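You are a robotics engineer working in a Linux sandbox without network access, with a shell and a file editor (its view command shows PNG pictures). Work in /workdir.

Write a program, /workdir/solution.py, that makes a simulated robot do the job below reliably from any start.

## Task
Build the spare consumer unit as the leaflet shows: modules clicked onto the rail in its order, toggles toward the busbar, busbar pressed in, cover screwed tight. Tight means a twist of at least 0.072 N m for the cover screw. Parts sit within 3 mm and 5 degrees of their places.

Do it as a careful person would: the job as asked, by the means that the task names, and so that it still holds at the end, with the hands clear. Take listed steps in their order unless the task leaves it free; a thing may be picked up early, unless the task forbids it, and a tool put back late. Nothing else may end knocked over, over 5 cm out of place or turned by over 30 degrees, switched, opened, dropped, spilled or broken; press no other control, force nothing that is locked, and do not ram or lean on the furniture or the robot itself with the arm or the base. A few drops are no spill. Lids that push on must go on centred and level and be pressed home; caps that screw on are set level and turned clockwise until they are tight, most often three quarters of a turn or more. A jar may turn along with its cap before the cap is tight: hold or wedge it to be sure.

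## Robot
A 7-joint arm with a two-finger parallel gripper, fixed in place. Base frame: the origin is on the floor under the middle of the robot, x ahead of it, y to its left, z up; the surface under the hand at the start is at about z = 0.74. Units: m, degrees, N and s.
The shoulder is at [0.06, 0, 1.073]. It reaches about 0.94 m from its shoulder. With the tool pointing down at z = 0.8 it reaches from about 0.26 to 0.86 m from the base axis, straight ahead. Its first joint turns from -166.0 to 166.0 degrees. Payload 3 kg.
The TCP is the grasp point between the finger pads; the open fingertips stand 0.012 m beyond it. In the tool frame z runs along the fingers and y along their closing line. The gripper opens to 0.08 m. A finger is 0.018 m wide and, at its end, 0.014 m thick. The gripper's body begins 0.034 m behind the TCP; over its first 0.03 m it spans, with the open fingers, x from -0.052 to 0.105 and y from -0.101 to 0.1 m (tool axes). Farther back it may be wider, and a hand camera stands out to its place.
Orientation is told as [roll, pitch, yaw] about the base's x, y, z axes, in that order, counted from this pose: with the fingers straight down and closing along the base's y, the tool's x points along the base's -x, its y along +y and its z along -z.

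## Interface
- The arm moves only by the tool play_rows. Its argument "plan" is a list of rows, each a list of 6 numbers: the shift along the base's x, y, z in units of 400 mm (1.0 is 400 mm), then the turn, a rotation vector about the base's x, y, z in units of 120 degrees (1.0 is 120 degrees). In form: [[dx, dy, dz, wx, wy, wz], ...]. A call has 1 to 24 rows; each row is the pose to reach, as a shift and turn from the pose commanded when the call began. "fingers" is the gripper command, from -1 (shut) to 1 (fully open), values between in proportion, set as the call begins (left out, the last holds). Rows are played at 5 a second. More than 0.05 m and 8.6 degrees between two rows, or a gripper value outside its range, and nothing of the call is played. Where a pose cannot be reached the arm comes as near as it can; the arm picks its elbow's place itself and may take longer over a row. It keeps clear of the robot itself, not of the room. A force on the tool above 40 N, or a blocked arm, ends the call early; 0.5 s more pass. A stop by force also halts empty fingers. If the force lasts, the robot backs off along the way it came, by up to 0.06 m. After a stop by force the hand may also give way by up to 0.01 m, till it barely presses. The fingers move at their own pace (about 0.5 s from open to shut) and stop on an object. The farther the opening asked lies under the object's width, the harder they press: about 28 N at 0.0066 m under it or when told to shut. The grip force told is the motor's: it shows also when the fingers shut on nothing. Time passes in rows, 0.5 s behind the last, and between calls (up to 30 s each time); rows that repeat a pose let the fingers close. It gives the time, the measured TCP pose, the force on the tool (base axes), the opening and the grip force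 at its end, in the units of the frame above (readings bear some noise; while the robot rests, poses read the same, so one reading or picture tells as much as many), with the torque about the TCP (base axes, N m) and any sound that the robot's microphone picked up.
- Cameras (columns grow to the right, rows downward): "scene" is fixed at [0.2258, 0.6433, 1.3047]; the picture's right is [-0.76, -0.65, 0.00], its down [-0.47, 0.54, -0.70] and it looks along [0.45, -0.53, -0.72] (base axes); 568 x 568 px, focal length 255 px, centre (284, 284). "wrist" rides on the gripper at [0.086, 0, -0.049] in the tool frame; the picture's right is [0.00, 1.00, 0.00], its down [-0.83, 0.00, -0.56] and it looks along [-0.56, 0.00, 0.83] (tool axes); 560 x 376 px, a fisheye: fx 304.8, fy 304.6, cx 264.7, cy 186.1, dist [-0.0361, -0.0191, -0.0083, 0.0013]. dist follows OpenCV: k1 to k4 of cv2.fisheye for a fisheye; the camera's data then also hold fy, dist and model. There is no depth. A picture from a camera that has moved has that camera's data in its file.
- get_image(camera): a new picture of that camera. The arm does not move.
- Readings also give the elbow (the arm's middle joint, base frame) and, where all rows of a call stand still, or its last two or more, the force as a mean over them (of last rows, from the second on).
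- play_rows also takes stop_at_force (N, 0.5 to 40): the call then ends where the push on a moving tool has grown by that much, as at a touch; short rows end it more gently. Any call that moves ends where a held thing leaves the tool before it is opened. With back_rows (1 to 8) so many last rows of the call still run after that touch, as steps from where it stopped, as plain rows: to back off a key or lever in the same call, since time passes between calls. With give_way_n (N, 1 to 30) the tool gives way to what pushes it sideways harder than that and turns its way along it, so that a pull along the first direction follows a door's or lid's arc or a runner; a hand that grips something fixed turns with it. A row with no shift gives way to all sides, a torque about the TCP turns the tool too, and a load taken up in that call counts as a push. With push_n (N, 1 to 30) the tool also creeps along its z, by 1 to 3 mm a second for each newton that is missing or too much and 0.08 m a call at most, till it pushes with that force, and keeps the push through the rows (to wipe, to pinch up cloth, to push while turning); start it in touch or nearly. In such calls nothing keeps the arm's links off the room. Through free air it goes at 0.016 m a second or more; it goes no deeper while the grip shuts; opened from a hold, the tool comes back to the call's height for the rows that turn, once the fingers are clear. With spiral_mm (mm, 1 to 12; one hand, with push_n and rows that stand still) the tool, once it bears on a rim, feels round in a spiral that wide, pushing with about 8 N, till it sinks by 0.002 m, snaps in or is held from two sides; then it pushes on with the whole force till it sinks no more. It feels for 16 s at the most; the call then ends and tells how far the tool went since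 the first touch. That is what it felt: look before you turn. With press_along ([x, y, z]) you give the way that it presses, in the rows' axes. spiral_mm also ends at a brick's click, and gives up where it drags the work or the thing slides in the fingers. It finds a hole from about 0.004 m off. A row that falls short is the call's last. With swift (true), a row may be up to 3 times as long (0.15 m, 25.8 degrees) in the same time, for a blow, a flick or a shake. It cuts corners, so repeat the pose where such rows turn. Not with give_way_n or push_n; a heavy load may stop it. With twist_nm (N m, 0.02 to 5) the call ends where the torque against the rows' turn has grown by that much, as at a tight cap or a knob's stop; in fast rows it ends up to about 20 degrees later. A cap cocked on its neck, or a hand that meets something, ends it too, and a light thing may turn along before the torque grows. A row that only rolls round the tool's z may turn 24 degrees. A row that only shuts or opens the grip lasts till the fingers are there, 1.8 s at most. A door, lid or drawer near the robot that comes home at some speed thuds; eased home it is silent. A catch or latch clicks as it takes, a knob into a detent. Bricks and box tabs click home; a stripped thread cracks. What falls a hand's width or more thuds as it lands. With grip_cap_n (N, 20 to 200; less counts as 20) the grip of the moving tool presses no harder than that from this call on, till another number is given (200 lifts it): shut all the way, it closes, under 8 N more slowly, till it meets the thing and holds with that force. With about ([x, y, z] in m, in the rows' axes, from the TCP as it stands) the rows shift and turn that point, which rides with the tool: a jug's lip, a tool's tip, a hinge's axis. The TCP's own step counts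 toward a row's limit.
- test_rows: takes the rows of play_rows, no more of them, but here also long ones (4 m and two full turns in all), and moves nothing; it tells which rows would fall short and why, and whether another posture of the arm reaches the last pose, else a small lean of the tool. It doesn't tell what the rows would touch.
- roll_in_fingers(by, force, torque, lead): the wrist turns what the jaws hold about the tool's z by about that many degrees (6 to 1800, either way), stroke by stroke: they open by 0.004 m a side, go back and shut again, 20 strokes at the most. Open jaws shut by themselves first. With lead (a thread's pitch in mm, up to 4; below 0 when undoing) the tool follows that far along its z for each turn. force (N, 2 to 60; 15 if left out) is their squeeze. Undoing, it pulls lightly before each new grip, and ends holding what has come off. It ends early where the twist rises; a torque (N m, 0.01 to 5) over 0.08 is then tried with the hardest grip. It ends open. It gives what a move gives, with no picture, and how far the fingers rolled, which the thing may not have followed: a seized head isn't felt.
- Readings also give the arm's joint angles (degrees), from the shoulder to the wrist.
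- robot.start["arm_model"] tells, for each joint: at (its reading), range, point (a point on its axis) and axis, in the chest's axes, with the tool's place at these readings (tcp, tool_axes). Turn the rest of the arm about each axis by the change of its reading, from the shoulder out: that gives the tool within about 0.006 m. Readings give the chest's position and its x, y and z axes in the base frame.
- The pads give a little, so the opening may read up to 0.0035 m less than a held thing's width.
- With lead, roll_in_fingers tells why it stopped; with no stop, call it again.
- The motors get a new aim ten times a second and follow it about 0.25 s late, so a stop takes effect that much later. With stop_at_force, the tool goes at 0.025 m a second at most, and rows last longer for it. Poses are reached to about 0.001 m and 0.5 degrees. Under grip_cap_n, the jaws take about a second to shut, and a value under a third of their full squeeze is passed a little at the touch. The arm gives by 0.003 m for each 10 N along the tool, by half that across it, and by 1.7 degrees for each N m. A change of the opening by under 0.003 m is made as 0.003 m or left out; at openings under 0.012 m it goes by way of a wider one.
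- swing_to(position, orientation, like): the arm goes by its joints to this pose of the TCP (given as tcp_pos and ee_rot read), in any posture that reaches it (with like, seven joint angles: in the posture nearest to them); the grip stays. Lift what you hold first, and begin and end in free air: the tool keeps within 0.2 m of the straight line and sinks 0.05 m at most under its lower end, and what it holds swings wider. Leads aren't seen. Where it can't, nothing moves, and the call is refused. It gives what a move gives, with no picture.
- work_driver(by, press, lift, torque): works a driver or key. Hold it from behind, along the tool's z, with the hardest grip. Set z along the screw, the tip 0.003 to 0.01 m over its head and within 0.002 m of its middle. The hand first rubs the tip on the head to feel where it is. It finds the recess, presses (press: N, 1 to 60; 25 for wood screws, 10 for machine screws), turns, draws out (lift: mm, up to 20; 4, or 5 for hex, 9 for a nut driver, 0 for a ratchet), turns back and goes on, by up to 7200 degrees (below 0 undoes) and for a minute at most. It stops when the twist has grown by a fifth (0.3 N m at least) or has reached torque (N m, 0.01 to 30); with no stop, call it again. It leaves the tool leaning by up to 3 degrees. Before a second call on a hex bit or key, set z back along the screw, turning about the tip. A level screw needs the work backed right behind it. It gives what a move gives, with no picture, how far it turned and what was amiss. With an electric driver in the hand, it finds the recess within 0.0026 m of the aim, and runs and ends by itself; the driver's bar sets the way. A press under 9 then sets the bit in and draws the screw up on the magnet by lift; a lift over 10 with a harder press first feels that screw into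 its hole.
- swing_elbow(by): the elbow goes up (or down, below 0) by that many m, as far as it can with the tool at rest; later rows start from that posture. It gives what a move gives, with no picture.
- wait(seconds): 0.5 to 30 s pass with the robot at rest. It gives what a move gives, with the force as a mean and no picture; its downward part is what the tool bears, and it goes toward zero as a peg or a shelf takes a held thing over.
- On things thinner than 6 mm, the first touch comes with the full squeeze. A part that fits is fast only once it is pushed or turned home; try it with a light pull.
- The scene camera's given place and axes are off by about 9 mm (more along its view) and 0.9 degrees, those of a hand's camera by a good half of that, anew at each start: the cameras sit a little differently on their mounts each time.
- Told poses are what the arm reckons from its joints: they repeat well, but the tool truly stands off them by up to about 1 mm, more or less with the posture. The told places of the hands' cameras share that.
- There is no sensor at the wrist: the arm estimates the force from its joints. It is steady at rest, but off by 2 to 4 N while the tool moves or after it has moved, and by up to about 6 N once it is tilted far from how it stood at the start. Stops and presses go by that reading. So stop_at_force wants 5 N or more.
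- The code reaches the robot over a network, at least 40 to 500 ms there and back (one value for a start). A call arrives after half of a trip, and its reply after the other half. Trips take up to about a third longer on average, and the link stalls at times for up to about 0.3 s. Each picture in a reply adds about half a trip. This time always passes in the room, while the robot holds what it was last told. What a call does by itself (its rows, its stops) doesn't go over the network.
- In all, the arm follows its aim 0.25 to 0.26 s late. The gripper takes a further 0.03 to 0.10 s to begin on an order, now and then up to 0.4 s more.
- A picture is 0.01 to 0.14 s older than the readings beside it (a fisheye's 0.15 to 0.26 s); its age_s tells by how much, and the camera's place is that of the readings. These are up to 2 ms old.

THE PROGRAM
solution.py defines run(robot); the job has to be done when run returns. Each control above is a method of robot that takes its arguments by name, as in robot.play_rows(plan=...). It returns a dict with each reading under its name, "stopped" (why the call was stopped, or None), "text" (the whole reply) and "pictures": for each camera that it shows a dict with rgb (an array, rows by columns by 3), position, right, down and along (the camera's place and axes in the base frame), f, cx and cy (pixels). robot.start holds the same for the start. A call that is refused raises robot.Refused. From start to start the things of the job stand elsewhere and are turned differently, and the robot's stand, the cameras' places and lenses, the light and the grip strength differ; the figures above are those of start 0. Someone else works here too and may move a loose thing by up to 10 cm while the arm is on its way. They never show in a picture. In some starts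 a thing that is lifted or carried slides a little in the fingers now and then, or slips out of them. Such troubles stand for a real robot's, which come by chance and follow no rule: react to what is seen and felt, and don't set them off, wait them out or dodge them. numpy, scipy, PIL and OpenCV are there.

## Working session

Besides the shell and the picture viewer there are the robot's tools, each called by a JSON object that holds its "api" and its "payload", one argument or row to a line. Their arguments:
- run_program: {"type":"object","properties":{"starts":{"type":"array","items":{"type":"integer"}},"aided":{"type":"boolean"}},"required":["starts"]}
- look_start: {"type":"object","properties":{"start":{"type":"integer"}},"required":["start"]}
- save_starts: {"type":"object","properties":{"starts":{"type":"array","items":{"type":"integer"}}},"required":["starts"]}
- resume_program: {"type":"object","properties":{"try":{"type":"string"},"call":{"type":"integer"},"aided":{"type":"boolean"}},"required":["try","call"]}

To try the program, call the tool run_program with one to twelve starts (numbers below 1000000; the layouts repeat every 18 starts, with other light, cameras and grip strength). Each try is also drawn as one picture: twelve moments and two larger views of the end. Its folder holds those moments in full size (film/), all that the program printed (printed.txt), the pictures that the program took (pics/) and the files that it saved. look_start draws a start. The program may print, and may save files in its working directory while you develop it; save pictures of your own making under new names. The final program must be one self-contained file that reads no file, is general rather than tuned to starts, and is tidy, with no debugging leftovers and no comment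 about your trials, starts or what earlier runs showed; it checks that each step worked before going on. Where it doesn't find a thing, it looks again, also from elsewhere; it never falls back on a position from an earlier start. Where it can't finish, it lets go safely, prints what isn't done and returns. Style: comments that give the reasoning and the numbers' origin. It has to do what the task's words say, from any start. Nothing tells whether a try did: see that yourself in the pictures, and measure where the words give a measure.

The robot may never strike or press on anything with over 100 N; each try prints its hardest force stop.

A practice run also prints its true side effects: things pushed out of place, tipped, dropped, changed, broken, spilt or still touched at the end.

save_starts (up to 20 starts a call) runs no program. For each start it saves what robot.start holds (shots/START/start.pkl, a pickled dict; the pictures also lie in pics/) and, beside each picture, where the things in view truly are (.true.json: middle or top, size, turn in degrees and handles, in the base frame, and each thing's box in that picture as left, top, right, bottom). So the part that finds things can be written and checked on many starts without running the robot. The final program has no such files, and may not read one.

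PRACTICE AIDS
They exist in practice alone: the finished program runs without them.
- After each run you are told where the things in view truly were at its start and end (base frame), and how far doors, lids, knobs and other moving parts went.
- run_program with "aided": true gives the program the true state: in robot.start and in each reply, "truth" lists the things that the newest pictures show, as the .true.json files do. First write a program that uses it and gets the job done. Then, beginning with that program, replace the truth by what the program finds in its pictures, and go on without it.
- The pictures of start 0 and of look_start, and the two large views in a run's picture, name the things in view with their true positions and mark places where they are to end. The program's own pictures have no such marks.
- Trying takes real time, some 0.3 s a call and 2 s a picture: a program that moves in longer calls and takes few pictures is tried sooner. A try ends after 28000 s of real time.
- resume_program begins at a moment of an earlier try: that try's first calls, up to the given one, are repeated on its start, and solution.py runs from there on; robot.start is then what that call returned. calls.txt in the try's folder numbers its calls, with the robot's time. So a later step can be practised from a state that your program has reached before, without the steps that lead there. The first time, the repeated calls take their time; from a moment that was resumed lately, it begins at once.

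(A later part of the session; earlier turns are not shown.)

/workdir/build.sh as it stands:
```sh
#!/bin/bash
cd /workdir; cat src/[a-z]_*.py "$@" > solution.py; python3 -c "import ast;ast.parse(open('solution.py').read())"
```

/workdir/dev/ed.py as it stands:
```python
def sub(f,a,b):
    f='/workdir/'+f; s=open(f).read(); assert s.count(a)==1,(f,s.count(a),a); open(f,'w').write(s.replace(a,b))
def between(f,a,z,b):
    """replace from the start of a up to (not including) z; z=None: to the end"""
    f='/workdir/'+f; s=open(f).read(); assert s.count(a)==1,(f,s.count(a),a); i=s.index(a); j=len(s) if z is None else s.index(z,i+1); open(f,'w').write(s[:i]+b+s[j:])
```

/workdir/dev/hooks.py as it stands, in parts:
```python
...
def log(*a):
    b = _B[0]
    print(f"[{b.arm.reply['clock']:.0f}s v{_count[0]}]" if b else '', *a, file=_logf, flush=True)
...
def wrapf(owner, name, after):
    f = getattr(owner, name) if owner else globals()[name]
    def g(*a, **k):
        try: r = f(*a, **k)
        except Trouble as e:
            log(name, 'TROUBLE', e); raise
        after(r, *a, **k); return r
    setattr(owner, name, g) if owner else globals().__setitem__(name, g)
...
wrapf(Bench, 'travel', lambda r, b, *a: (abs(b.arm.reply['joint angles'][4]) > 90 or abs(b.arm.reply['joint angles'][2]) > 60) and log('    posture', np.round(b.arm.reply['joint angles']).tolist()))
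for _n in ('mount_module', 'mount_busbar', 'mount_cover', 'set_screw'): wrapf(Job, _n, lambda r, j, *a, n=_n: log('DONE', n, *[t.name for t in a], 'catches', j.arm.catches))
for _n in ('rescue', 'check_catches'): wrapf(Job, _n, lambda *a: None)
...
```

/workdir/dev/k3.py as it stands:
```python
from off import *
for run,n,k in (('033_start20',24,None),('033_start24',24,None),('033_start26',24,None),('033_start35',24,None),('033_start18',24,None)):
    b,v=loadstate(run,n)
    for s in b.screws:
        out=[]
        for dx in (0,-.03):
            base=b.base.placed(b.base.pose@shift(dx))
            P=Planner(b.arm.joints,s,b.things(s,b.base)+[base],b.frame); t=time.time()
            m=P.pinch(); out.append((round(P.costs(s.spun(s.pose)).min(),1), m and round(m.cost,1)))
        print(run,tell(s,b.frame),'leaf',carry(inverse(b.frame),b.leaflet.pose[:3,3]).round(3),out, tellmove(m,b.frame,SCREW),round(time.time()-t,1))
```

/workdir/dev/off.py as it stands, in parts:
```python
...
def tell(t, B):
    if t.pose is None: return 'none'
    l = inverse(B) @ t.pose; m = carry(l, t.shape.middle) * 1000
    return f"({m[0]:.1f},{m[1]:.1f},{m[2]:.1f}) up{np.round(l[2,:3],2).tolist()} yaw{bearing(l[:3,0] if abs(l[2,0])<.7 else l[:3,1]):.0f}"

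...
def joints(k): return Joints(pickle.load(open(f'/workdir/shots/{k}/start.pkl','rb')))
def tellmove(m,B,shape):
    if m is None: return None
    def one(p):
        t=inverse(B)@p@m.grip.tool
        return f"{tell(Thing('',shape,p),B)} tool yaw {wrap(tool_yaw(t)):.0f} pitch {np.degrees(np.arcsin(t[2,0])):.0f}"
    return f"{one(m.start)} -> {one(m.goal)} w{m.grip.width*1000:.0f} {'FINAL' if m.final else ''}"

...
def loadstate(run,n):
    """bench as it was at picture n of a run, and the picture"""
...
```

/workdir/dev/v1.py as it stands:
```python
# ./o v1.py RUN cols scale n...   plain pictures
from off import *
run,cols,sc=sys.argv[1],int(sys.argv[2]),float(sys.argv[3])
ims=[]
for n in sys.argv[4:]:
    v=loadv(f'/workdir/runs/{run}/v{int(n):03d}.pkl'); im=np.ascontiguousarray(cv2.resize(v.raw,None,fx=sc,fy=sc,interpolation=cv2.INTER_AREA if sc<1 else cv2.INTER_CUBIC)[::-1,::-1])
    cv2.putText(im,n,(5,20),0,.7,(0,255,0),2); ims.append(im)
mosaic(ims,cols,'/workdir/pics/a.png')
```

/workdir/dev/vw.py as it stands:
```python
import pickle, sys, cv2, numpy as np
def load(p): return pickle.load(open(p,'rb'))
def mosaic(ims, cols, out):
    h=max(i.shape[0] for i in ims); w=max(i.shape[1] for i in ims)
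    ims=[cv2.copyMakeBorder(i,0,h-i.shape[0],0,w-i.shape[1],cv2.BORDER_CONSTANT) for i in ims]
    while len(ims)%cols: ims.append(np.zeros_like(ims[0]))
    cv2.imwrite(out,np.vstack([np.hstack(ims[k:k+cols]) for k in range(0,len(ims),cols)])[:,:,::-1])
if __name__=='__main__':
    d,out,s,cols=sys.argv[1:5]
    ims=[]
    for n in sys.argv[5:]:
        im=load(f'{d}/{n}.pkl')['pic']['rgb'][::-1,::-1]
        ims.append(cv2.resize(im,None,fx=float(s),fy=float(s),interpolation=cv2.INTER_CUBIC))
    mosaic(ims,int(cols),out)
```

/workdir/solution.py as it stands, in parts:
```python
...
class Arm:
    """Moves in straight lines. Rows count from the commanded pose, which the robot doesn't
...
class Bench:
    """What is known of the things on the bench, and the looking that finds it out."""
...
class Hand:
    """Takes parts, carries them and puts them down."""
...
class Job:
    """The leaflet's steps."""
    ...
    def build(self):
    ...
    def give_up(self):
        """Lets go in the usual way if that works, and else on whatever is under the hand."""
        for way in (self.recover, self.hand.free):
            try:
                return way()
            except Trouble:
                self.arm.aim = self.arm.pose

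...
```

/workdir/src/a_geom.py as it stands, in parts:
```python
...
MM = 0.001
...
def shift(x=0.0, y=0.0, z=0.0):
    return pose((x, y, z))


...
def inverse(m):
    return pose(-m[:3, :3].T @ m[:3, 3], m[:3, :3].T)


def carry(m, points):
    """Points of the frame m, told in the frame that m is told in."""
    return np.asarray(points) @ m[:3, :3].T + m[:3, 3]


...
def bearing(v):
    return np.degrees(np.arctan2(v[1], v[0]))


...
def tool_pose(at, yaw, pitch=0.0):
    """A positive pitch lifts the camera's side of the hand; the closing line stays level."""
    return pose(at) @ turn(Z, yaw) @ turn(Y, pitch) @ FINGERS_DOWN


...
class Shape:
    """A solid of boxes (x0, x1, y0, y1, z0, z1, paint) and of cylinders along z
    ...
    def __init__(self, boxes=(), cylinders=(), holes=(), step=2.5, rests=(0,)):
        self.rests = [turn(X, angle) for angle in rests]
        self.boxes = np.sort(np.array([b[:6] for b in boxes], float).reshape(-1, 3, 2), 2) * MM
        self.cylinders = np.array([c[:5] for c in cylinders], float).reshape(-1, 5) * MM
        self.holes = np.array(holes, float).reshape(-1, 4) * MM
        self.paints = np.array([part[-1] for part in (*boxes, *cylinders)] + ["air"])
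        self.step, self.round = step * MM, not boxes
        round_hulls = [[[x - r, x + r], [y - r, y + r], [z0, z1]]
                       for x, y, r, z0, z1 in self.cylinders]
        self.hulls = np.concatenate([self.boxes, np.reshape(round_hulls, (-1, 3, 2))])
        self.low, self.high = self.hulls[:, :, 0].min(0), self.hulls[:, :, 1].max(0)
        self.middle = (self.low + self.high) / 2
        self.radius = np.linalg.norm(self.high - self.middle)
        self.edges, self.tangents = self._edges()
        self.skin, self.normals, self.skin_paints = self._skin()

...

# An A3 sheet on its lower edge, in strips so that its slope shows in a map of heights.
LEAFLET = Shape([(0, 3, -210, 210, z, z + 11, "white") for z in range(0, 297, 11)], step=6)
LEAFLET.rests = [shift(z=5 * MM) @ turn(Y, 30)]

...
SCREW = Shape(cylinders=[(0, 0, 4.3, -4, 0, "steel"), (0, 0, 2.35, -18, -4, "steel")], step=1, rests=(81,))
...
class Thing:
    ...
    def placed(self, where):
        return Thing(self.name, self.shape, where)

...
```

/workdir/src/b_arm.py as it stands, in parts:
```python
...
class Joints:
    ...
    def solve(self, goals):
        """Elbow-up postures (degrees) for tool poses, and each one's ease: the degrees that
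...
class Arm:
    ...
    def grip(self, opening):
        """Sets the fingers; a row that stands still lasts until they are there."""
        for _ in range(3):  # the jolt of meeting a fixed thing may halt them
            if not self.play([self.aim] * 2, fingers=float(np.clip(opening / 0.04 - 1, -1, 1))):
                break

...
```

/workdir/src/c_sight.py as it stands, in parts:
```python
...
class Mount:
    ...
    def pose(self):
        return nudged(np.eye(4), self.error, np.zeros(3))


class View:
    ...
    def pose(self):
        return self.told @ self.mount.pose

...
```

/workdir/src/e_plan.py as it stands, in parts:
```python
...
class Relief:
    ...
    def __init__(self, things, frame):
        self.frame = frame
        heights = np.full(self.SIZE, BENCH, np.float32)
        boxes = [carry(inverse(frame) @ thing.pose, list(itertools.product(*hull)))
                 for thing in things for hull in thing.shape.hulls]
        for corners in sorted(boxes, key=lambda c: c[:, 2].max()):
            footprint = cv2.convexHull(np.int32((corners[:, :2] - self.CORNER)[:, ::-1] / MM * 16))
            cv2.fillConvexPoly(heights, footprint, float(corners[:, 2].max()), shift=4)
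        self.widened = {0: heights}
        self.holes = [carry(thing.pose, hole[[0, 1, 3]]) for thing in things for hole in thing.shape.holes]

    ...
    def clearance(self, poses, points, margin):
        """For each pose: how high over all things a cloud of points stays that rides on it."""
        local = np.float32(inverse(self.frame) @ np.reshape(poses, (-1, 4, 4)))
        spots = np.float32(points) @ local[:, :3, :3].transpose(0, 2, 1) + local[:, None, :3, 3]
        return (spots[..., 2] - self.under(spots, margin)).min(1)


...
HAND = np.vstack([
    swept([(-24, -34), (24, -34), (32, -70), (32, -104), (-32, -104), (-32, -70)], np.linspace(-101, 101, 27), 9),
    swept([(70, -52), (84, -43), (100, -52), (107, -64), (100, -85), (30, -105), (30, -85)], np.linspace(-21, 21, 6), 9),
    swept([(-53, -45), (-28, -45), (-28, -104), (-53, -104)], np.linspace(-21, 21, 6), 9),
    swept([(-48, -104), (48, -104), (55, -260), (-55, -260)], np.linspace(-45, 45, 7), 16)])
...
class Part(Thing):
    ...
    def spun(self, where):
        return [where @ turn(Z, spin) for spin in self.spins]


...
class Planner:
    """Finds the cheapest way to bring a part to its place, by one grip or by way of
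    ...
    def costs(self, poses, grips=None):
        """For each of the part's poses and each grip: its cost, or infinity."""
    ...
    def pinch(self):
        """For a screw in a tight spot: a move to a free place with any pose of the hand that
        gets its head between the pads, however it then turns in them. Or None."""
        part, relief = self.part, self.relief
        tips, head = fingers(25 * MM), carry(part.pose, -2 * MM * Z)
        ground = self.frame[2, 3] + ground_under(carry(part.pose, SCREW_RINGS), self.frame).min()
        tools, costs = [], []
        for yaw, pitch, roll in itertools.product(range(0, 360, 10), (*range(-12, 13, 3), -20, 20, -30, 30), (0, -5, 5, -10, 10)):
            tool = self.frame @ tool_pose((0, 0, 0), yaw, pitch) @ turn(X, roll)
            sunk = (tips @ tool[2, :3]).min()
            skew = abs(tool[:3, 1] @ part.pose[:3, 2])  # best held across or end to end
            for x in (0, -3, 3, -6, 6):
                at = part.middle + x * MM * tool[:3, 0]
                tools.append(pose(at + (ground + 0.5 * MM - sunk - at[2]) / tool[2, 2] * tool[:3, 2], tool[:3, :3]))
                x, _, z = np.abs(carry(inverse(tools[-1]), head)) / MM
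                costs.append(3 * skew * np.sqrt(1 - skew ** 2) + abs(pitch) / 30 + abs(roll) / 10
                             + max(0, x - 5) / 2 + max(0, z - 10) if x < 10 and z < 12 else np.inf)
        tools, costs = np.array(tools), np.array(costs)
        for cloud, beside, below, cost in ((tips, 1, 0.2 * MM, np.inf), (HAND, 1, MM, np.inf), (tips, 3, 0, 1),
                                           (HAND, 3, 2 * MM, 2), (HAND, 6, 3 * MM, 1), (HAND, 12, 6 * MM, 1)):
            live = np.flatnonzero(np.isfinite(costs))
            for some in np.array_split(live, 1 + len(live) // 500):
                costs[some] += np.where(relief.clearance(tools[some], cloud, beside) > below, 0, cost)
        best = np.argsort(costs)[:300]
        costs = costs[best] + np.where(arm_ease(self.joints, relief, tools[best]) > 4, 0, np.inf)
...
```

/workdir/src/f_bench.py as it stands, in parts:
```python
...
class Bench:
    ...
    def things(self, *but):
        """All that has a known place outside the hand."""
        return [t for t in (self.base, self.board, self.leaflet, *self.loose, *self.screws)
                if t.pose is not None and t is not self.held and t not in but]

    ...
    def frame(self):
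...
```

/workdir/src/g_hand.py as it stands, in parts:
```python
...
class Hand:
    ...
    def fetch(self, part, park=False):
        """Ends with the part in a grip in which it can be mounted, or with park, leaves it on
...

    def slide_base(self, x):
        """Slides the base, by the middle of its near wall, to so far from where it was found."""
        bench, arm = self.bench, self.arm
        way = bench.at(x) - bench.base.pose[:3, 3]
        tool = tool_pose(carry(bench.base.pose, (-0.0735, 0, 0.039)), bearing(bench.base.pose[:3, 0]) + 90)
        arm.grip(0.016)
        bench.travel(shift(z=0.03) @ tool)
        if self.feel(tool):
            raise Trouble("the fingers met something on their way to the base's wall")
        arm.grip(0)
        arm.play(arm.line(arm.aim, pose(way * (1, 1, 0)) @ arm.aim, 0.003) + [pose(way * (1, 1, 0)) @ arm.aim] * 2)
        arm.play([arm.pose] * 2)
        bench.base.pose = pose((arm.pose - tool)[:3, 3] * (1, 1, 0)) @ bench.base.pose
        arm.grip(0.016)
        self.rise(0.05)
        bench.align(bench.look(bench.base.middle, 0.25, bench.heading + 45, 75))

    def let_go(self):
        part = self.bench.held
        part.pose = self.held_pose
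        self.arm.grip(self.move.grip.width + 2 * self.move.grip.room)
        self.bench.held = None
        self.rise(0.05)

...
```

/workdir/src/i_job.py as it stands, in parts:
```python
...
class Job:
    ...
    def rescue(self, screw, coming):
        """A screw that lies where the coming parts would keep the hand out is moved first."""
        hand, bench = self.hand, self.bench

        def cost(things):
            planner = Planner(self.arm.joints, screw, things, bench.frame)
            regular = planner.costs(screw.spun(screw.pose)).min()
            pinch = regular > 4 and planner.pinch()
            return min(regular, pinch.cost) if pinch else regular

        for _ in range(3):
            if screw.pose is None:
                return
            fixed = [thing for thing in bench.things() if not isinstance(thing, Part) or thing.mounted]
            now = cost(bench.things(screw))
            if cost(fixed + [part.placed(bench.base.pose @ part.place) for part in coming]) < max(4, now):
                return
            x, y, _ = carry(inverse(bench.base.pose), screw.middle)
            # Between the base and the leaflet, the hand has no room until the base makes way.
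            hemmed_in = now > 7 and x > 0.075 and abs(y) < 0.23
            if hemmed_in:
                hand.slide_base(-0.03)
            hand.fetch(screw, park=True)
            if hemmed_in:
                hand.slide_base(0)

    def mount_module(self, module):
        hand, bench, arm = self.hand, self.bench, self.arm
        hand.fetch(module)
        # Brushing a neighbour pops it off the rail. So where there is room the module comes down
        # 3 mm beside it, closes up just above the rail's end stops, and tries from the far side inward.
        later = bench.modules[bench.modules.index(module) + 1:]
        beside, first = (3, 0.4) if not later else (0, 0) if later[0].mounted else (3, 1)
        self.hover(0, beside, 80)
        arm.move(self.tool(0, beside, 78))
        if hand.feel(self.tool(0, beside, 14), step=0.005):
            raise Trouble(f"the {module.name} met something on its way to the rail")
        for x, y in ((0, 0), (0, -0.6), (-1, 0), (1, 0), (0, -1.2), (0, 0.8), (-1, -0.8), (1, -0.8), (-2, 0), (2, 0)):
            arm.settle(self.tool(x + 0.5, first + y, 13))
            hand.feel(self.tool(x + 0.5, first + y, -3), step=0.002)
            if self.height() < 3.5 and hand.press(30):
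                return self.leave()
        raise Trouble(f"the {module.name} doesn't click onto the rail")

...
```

```bash
cd /workdir; ./lg 033_start20 60 200 "sighting|  measure|find " | head -20; sed -i 's/^        out=\[\]/        out=[]\n        if s.pose is None: print(run,"none"); continue/; s/start20.,24/start20'"'"',28/' dev/k3.py; OMP_NUM_THREADS=1 ./o k3.py | sed 's/np.float64//g; s/ up\[-0.0, 0.99, 0.16\]//g'
```

```text
[102s v20]   screw 1 0.56 (-5.7,406.0,-8.3) yaw-170.9
[106s v21]   screw 2 0.46 (12.6,417.1,-1.6) up[0.0, 0.98, -0.2] yaw108.1
[113s v22]   screw 1 0.93 (-165.7,-301.0,3.7) yaw10.1
[118s v23]   screw 2 0.91 (-165.4,-301.0,3.7) yaw11.0
[121s v24]   screw 1 0.56 (87.3,-83.3,-6.9) up[0.0, 0.79, -0.61] yaw165.2
[124s v25]   screw 2 0.81 (105.1,-72.1,-10.0) up[-0.0, 0.79, 0.61] yaw5.1
[130s v26]   screw 3 0.8 (105.0,-72.6,-9.4) up[-0.0, 0.76, 0.65] yaw3.8
[138s v27]   screw 4 0.8 (103.5,-71.3,-8.3) yaw21.3
[138s v27] mount [ 0.8 -4.7  1.6  1.2  3.9  5.7] base [0.3527 0.493  0.7519] 44.88 screws ['(-165.4,-301.0,3.7) yaw11.0', '(103.5,-71.3,-8.3) yaw21.3']
[151s v29]   screw 1 0.51 (87.7,-73.8,-8.3) yaw-6.2
[154s v30]   screw 2 0.8 (105.2,-72.2,-9.8) up[-0.0, 0.78, 0.63] yaw3.1
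[160s v31]   screw 3 0.75 (105.1,-72.5,-9.6) up[-0.0, 0.73, 0.69] yaw4.5
[168s v32]   screw 4 0.76 (103.3,-71.0,-8.3) yaw23.2
[168s v32] next_move TROUBLE there is no way to take the screw
[168s v32] rescue TROUBLE there is no way to take the screw
[189s v32] freed
[197s v34]   screw 1 0.78 (103.0,-73.7,-4.4) up[0.0, 0.75, -0.66] yaw48.0
[200s v35]   screw 2 0.8 (102.8,-73.8,-5.0) up[0.0, 0.74, -0.67] yaw52.3
033_start20 (-165.4,-301.0,3.7) yaw11 leaf [ 0.134 -0.014 -0.007] [((0.5), (4.1)), ((0.5), (4.1))] (-165.4,-301.0,3.7) yaw11 tool yaw 100 pitch -0 -> (-190.0,-480.0,-6.3) yaw161 tool yaw -110 pitch 0 w19  2.1
033_start20 (103.5,-71.3,-8.3) yaw21 leaf [ 0.134 -0.014 -0.007] [((inf), (12.2)), ((inf), (10.2))] (103.5,-71.3,-8.3) yaw21 tool yaw -1 pitch -6 -> (-160.0,-380.0,5.7) yaw141 tool yaw 119 pitch -6 w19  1.3
033_start24 (-180.8,-285.0,3.7) yaw-175 leaf [ 0.143 -0.001 -0.007] [((0.5), (4.2)), ((0.5), (4.2))] (-180.8,-285.0,3.7) yaw-175 tool yaw 90 pitch 0 -> (-190.0,-460.0,-6.3) yaw-175 tool yaw 90 pitch 0 w19  2.1
033_start24 none
033_start26 (-136.3,-124.4,3.7) up[0.0, 0.99, 0.16] yaw160 leaf [ 0.136 -0.041 -0.007] [((inf), (4.6)), ((inf), (4.9))] (-136.3,-124.4,3.7) up[0.0, 0.99, 0.16] yaw160 tool yaw 170 pitch 6 -> (-160.0,-320.0,5.7) up[0.0, 0.99, 0.16] yaw130 tool yaw 140 pitch 6 w19  1.4
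033_start26 (106.2,-289.1,-8.3) up[0.0, 0.99, 0.16] yaw138 leaf [ 0.136 -0.041 -0.007] [((inf), (6.8)), ((inf), (6.8))] (106.2,-289.1,-8.3) up[0.0, 0.99, 0.16] yaw138 tool yaw -180 pitch -9 -> (50.0,-530.0,-6.3) up[0.0, 0.99, 0.16] yaw48 tool yaw 90 pitch -9 w19  1.3
033_start35 (-94.7,-66.5,3.7) yaw2 leaf [ 0.146  0.05  -0.007] [((inf), (5.2)), ((inf), None)] None 0.5
033_start35 (-182.2,-275.3,3.7) up[0.0, 0.99, 0.16] yaw175 leaf [ 0.146  0.05  -0.007] [((0.5), (4.2)), ((0.5), (4.2))] (-182.2,-275.3,3.7) up[0.0, 0.99, 0.16] yaw175 tool yaw -100 pitch 0 -> (-190.0,-460.0,-6.3) up[0.0, 0.99, 0.16] yaw175 tool yaw -100 pitch 0 w19  1.4
033_start18 (-103.8,-37.8,3.7) up[0.0, 0.99, 0.16] yaw168 leaf [ 0.14  -0.025 -0.007] [((inf), (8.4)), ((inf), None)] None 0.5
033_start18 (-152.2,-324.6,3.7) yaw83 leaf [ 0.14  -0.025 -0.007] [((0.5), (4.2)), ((0.5), (4.2))] (-152.2,-324.6,3.7) yaw83 tool yaw 170 pitch 0 -> (-80.0,-480.0,-6.3) yaw173 tool yaw -100 pitch 0 w19  1.9
```

```bash
cd /workdir; sed -i 's/(\*range(-12, 13, 3), -20, 20, -30, 30)/(*range(-12, 13, 3), -18, 18, -24, 24, -30, 30)/' src/e_plan.py; cat > dev/k3.py <<'E'
from off import *
b,v=loadstate('033_start20',28); s=b.screws[1]
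for dx in (0,-.03,-.04,-.045,-.055):
    base=b.base.placed(b.base.pose@shift(dx))
    P=Planner(b.arm.joints,s,b.things(s,b.base)+[base],b.frame); t=time.time()
    m=P.pinch(); T=m.start@m.grip.tool
    print(dx,round(P.costs(s.spun(s.pose)).min(),1), round(m.cost,1), tellmove(m,b.frame,SCREW)[:90], [round(P.relief.clearance(T,HAND,k)[0]*1e3) for k in (1,3,6,12)], (carry(inverse(T),carry(s.pose,-2*MM*Z))*1e3).round(1), (carry(inverse(b.frame),T[:3,3])*1e3).round(1))
print([(t.name,tell(t,b.frame)[:22]) for t in b.loose])
E
OMP_NUM_THREADS=1 ./o k3.py | sed 's/np.float64//g; s/ up\[-0.0, 0.99, 0.16\]//g'; ./o v1.py 033_start20 2 1.4 24 25 26 27
```

```text
0 inf 12.2 (103.5,-71.3,-8.3) yaw21 tool yaw -1 pitch -6 -> (-150.0,-120.0,5.7)  [5, -2, -13, -29] [ 3.4 -6.5 11.4] [108.2 -70.3   3.9]
-0.03 inf 10.2 (103.5,-71.3,-8.3) yaw21 tool yaw -1 pitch -6 -> (-160.0,-380.0,5.7)  [6, 6, 2, -7] [ 3.4 -6.5 11.4] [108.2 -70.3   3.9]
-0.04 inf 10.2 (103.5,-71.3,-8.3) yaw21 tool yaw -1 pitch -6 -> (-160.0,-380.0,5.7)  [4, 4, -1, -7] [ 3.4 -6.5 11.4] [108.2 -70.3   3.9]Traceback (most recent call last):
  File "/workdir/dev/k3.py", line 6, in <module>
    m=P.pinch(); T=m.start@m.grip.tool
                   ^^^^^^^
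AttributeError: 'NoneType' object has no attribute 'start'
```

View /workdir/pics/a.png

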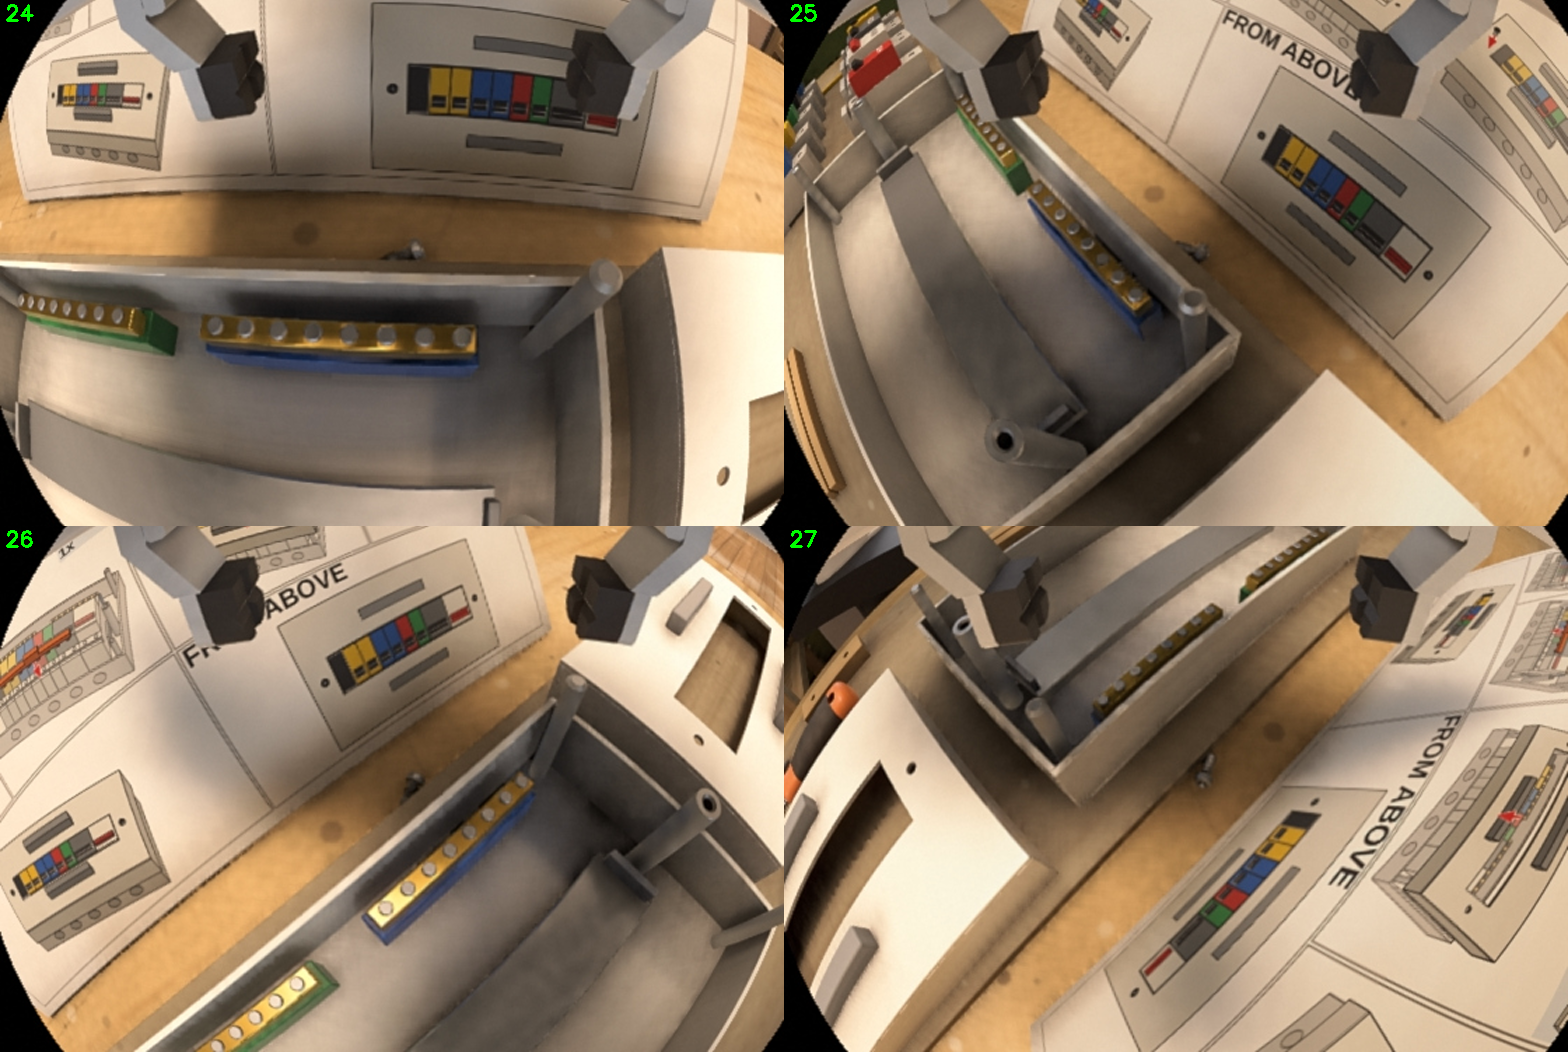

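```bash
cd /workdir; cat > dev/k3.py <<'E'
from off import *
b,v=loadstate('033_start20',28); s=b.screws[1]
for cov in (0,):
  for dx in (0,-.015,-.03,-.045,-.055):
    base=b.base.placed(b.base.pose@shift(dx))
    P=Planner(b.arm.joints,s,b.things(s,b.base,b.cover)+[base],b.frame); t=time.time()
    m=P.pinch()
    if not m: print(dx,None); continue
    T=m.start@m.grip.tool
    print(dx,round(P.costs(s.spun(s.pose)).min(),1), round(m.cost,1), tellmove(m,b.frame,SCREW)[:62], round(T[2,1],2), [round(P.relief.clearance(T,HAND,k)[0]*1e3) for k in (1,3,6,12)], (carry(inverse(T),carry(s.pose,-2*MM*Z))*1e3).round(1), (carry(inverse(b.frame),T[:3,3])*1e3).round(1))
print([(t.name,tell(t,b.frame)[:22]) for t in b.loose])
for p in (0,10,20,30):
    T=b.frame@tool_pose(np.array([108,-71,2])*MM,180,p); print(p,b.arm.joints.solve([T]))
E
OMP_NUM_THREADS=1 ./o k3.py | sed 's/np.float64//g; s/ up\[-0.0, 0.99, 0.16\]//g'
```

```text
0 inf 12.2 (103.5,-71.3,-8.3) yaw21 tool yaw -1 pitc -0.09 [5, -2, -13, -29] [ 3.4 -6.5 11.4] [108.2 -70.3   3.9]
-0.015 inf 9.1 (103.5,-71.3,-8.3) yaw21 tool yaw 1 pitch 0.09 [12, 2, 2, -20] [ 3.4 -6.3 10.3] [108.2 -72.4   3.9]
-0.03 inf 9.1 (103.5,-71.3,-8.3) yaw21 tool yaw 1 pitch 0.09 [10, 2, 2, -7] [ 3.4 -6.3 10.3] [108.2 -72.4   3.9]
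-0.045 None
-0.055 None
[('cover', '(10.1,-288.1,25.7) up['), ('screwdriver', '(-115.5,-296.2,13.2) u'), ('green breaker', '(-114.9,295.1,37.6) up'), ('red breaker', '(15.0,190.0,37.7) up[0'), ('blue breaker', '(-115.0,195.0,37.6) up'), ('blue breaker', '(-115.0,385.2,37.6) up'), ('yellow breaker', '(-115.1,245.0,37.6) up'), ('yellow breaker', '(14.9,390.1,37.6) up[0'), ('main switch', '(15.0,260.0,37.6) up[0'), ('safety switch', '(14.9,330.1,37.6) up[0'), ('blank module', '(-114.9,340.2,34.0) up'), ('busbar', '(-200.4,275.5,1.7) up[')]
0 (array([[ 5.10588452e+01,  4.75373344e+01,  6.38891448e-05,
         9.69143375e+01,  1.89041309e-03,  3.55482770e+01,
        -1.73825529e+02]]), array([35.17447052]))
10 (array([[ 5.10594873e+01,  4.54962755e+01, -5.70181701e-02,
         1.04850328e+02, -3.03199915e+00,  1.97353138e+01,
        -1.71094729e+02]]), array([37.9052707]))
20 (array([[  50.40346393,   45.4129802 ,   -0.8359914 ,  110.278826  ,
         -14.42574555,    4.52716869, -160.77746598]]), array([37.52716869]))
30 (array([[  57.60532469,   47.38925677,   -4.53869206,  114.11536673,
           9.91659466,  -11.12855839, -179.7099819 ]]), array([21.87144161]))
```

```bash
cd /workdir; cat > /tmp/e2.py <<'E'
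from ed import *
between('src/g_hand.py', "    def slide_base(self, x):", "    def let_go(self):", "")
between('src/i_job.py', "            now = cost(bench.things(screw))\n", "    def mount_module", '''            later = cost(fixed + [part.placed(bench.base.pose @ part.place) for part in coming])
            if later < 4 or later < cost(bench.things(screw)):
                return
            hand.fetch(screw, park=True)

''')
sub('src/a_geom.py', '''# An A3 sheet on its lower edge, in strips so that its slope shows in a map of heights.
LEAFLET = Shape([(0, 3, -210, 210, z, z + 11, "white") for z in range(0, 297, 11)], step=6)
''', '''# An A3 sheet that leans back; in thin slices, its slope shows in a map of heights.
LEAFLET = Shape([(0, 3, -210, 210, 0, 297, "white")], step=6)
LEAFLET.slices = np.array([[(0, 3), (-210, 210), (z, z + 2)] for z in range(0, 297, 2)]) * MM
''')
sub('src/a_geom.py', "        self.hulls = np.concatenate(", "        self.slices = self.hulls = np.concatenate(")
sub('src/e_plan.py', "for hull in thing.shape.hulls]", "for hull in thing.shape.slices]")
between('src/e_plan.py', "        for yaw, pitch, roll in itertools.product(range(0, 360, 10)", "            tool = self.frame @ tool_pose", '''        pitches, rolls = (0, -2, 2, -4, 4, -7, 7, -12, 12, -20, 20, -30, 30), (0, -2.5, 2.5, -5, 5, -10, 10)
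        for yaw, pitch, roll in itertools.product(range(0, 360, 10), pitches, rolls):
''')
E
PYTHONPATH=dev python3 /tmp/e2.py; sed -i 's/for cov in (0,):/for cov in (0,1):/; s/for dx in (0,-.015,-.03,-.045,-.055)/for dx in (0,)/; s/b.things(s,b.base,b.cover)/b.things(s,b.base,*[b.cover]*cov)/; /^print(\[/d; /^for p in/,$d' dev/k3.py; cat >> dev/k3.py <<'E'
import glob
for r in sorted(glob.glob('/workdir/runs/0[123]*_start*')):
    k=int(r.split('start')[1])%18
    if k==2:
        try: b,v=loadstate(r.split('/')[-1],22); print(r[-12:], (carry(inverse(b.frame),b.leaflet.pose[:3,3])*1e3).round(1), round(bearing((inverse(b.frame)@b.leaflet.pose)[:3,0]),2))
        except Exception as e: pass
E
OMP_NUM_THREADS=1 ./o k3.py | sed 's/np.float64//g; s/ up\[-0.0, 0.99, 0.16\]//g'; python3 - <<'E'
import json,glob
for f in glob.glob('/workdir/shots/2/pics/*scene*.true.json'):
    d=json.load(open(f)); 
    for t in (d if isinstance(d,list) else d.get('things',d)):
        if any(w in str(t).lower() for w in ('leaflet','base','screw ')): print(str(t)[:300])
E
```

```text
0 inf 9.9 (103.5,-71.3,-8.3) yaw21 tool yaw -0 pitc -0.09 [7, 4, -8, -21] [ 3.4 -6.5 11.2] [108.7 -70.3   3.7]
0 inf 8.2 (103.5,-71.3,-8.3) yaw21 tool yaw 0 pitch -0.0 [7, 3, -6, -27] [ 3.4 -6.4  8.4] [108.8 -71.3   1.4]
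s/013_start2 [133.7 -14.9  -7. ] -1.79
/032_start20 [134.1 -14.5  -7. ] -1.84
/033_start20 [134.2 -14.4  -7. ] -1.88
```

```bash
cd /workdir; cat > src/j_run.py <<'E'


def run(robot):
    job = Job(Hand(Bench(Arm(robot))))
    try:
        job.build()
    except Exception as error:  # whatever it was, the hand must not be left holding a part
        print(f"Gave up: {error}.")
        job.give_up()
    undone = job.undone()
    print("Not done: " + ", ".join(undone) + "." if undone else "The unit is built and both screws are tight.")
E
sed -i 's/max(0, z - 10) if x < 10/max(0, z - 9) if x < 10/' src/e_plan.py
cat >> dev/hooks.py <<'E'
import traceback
_build = Job.build
def _b(j):
    try: _build(j)
    except Exception:
        log(traceback.format_exc()); raise
    finally: print('clock', round(j.arm.reply['clock']), 'cpu', round(time.process_time()), 'heard', dict(j.arm.heard))
Job.build = _b
wrapf(Job, 'peck', lambda r, j, *a: log('  peck', r.round(1), a[1]))
wrapf(Job, 'insert', lambda *a: None)
E
python3 - <<'E'
import re
s=open('/workdir/dev/hooks.py').read()
s=s.replace("*[t.name for t in a], 'catches'","*[t.name for t in a], 'catches'")
open('/workdir/dev/hooks.py','w').write(s)
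E
./build.sh dev/hooks.py; python3 -m pyflakes solution.py 2>/dev/null | head; python3 -c "
exec(open('/workdir/solution.py').read())"; rm -f log.txt; du -sh runs; df -h /workdir | tail -1
```

```text
1.3G	runs
/dev/vda        252G  2.9G   79G   4% /
```

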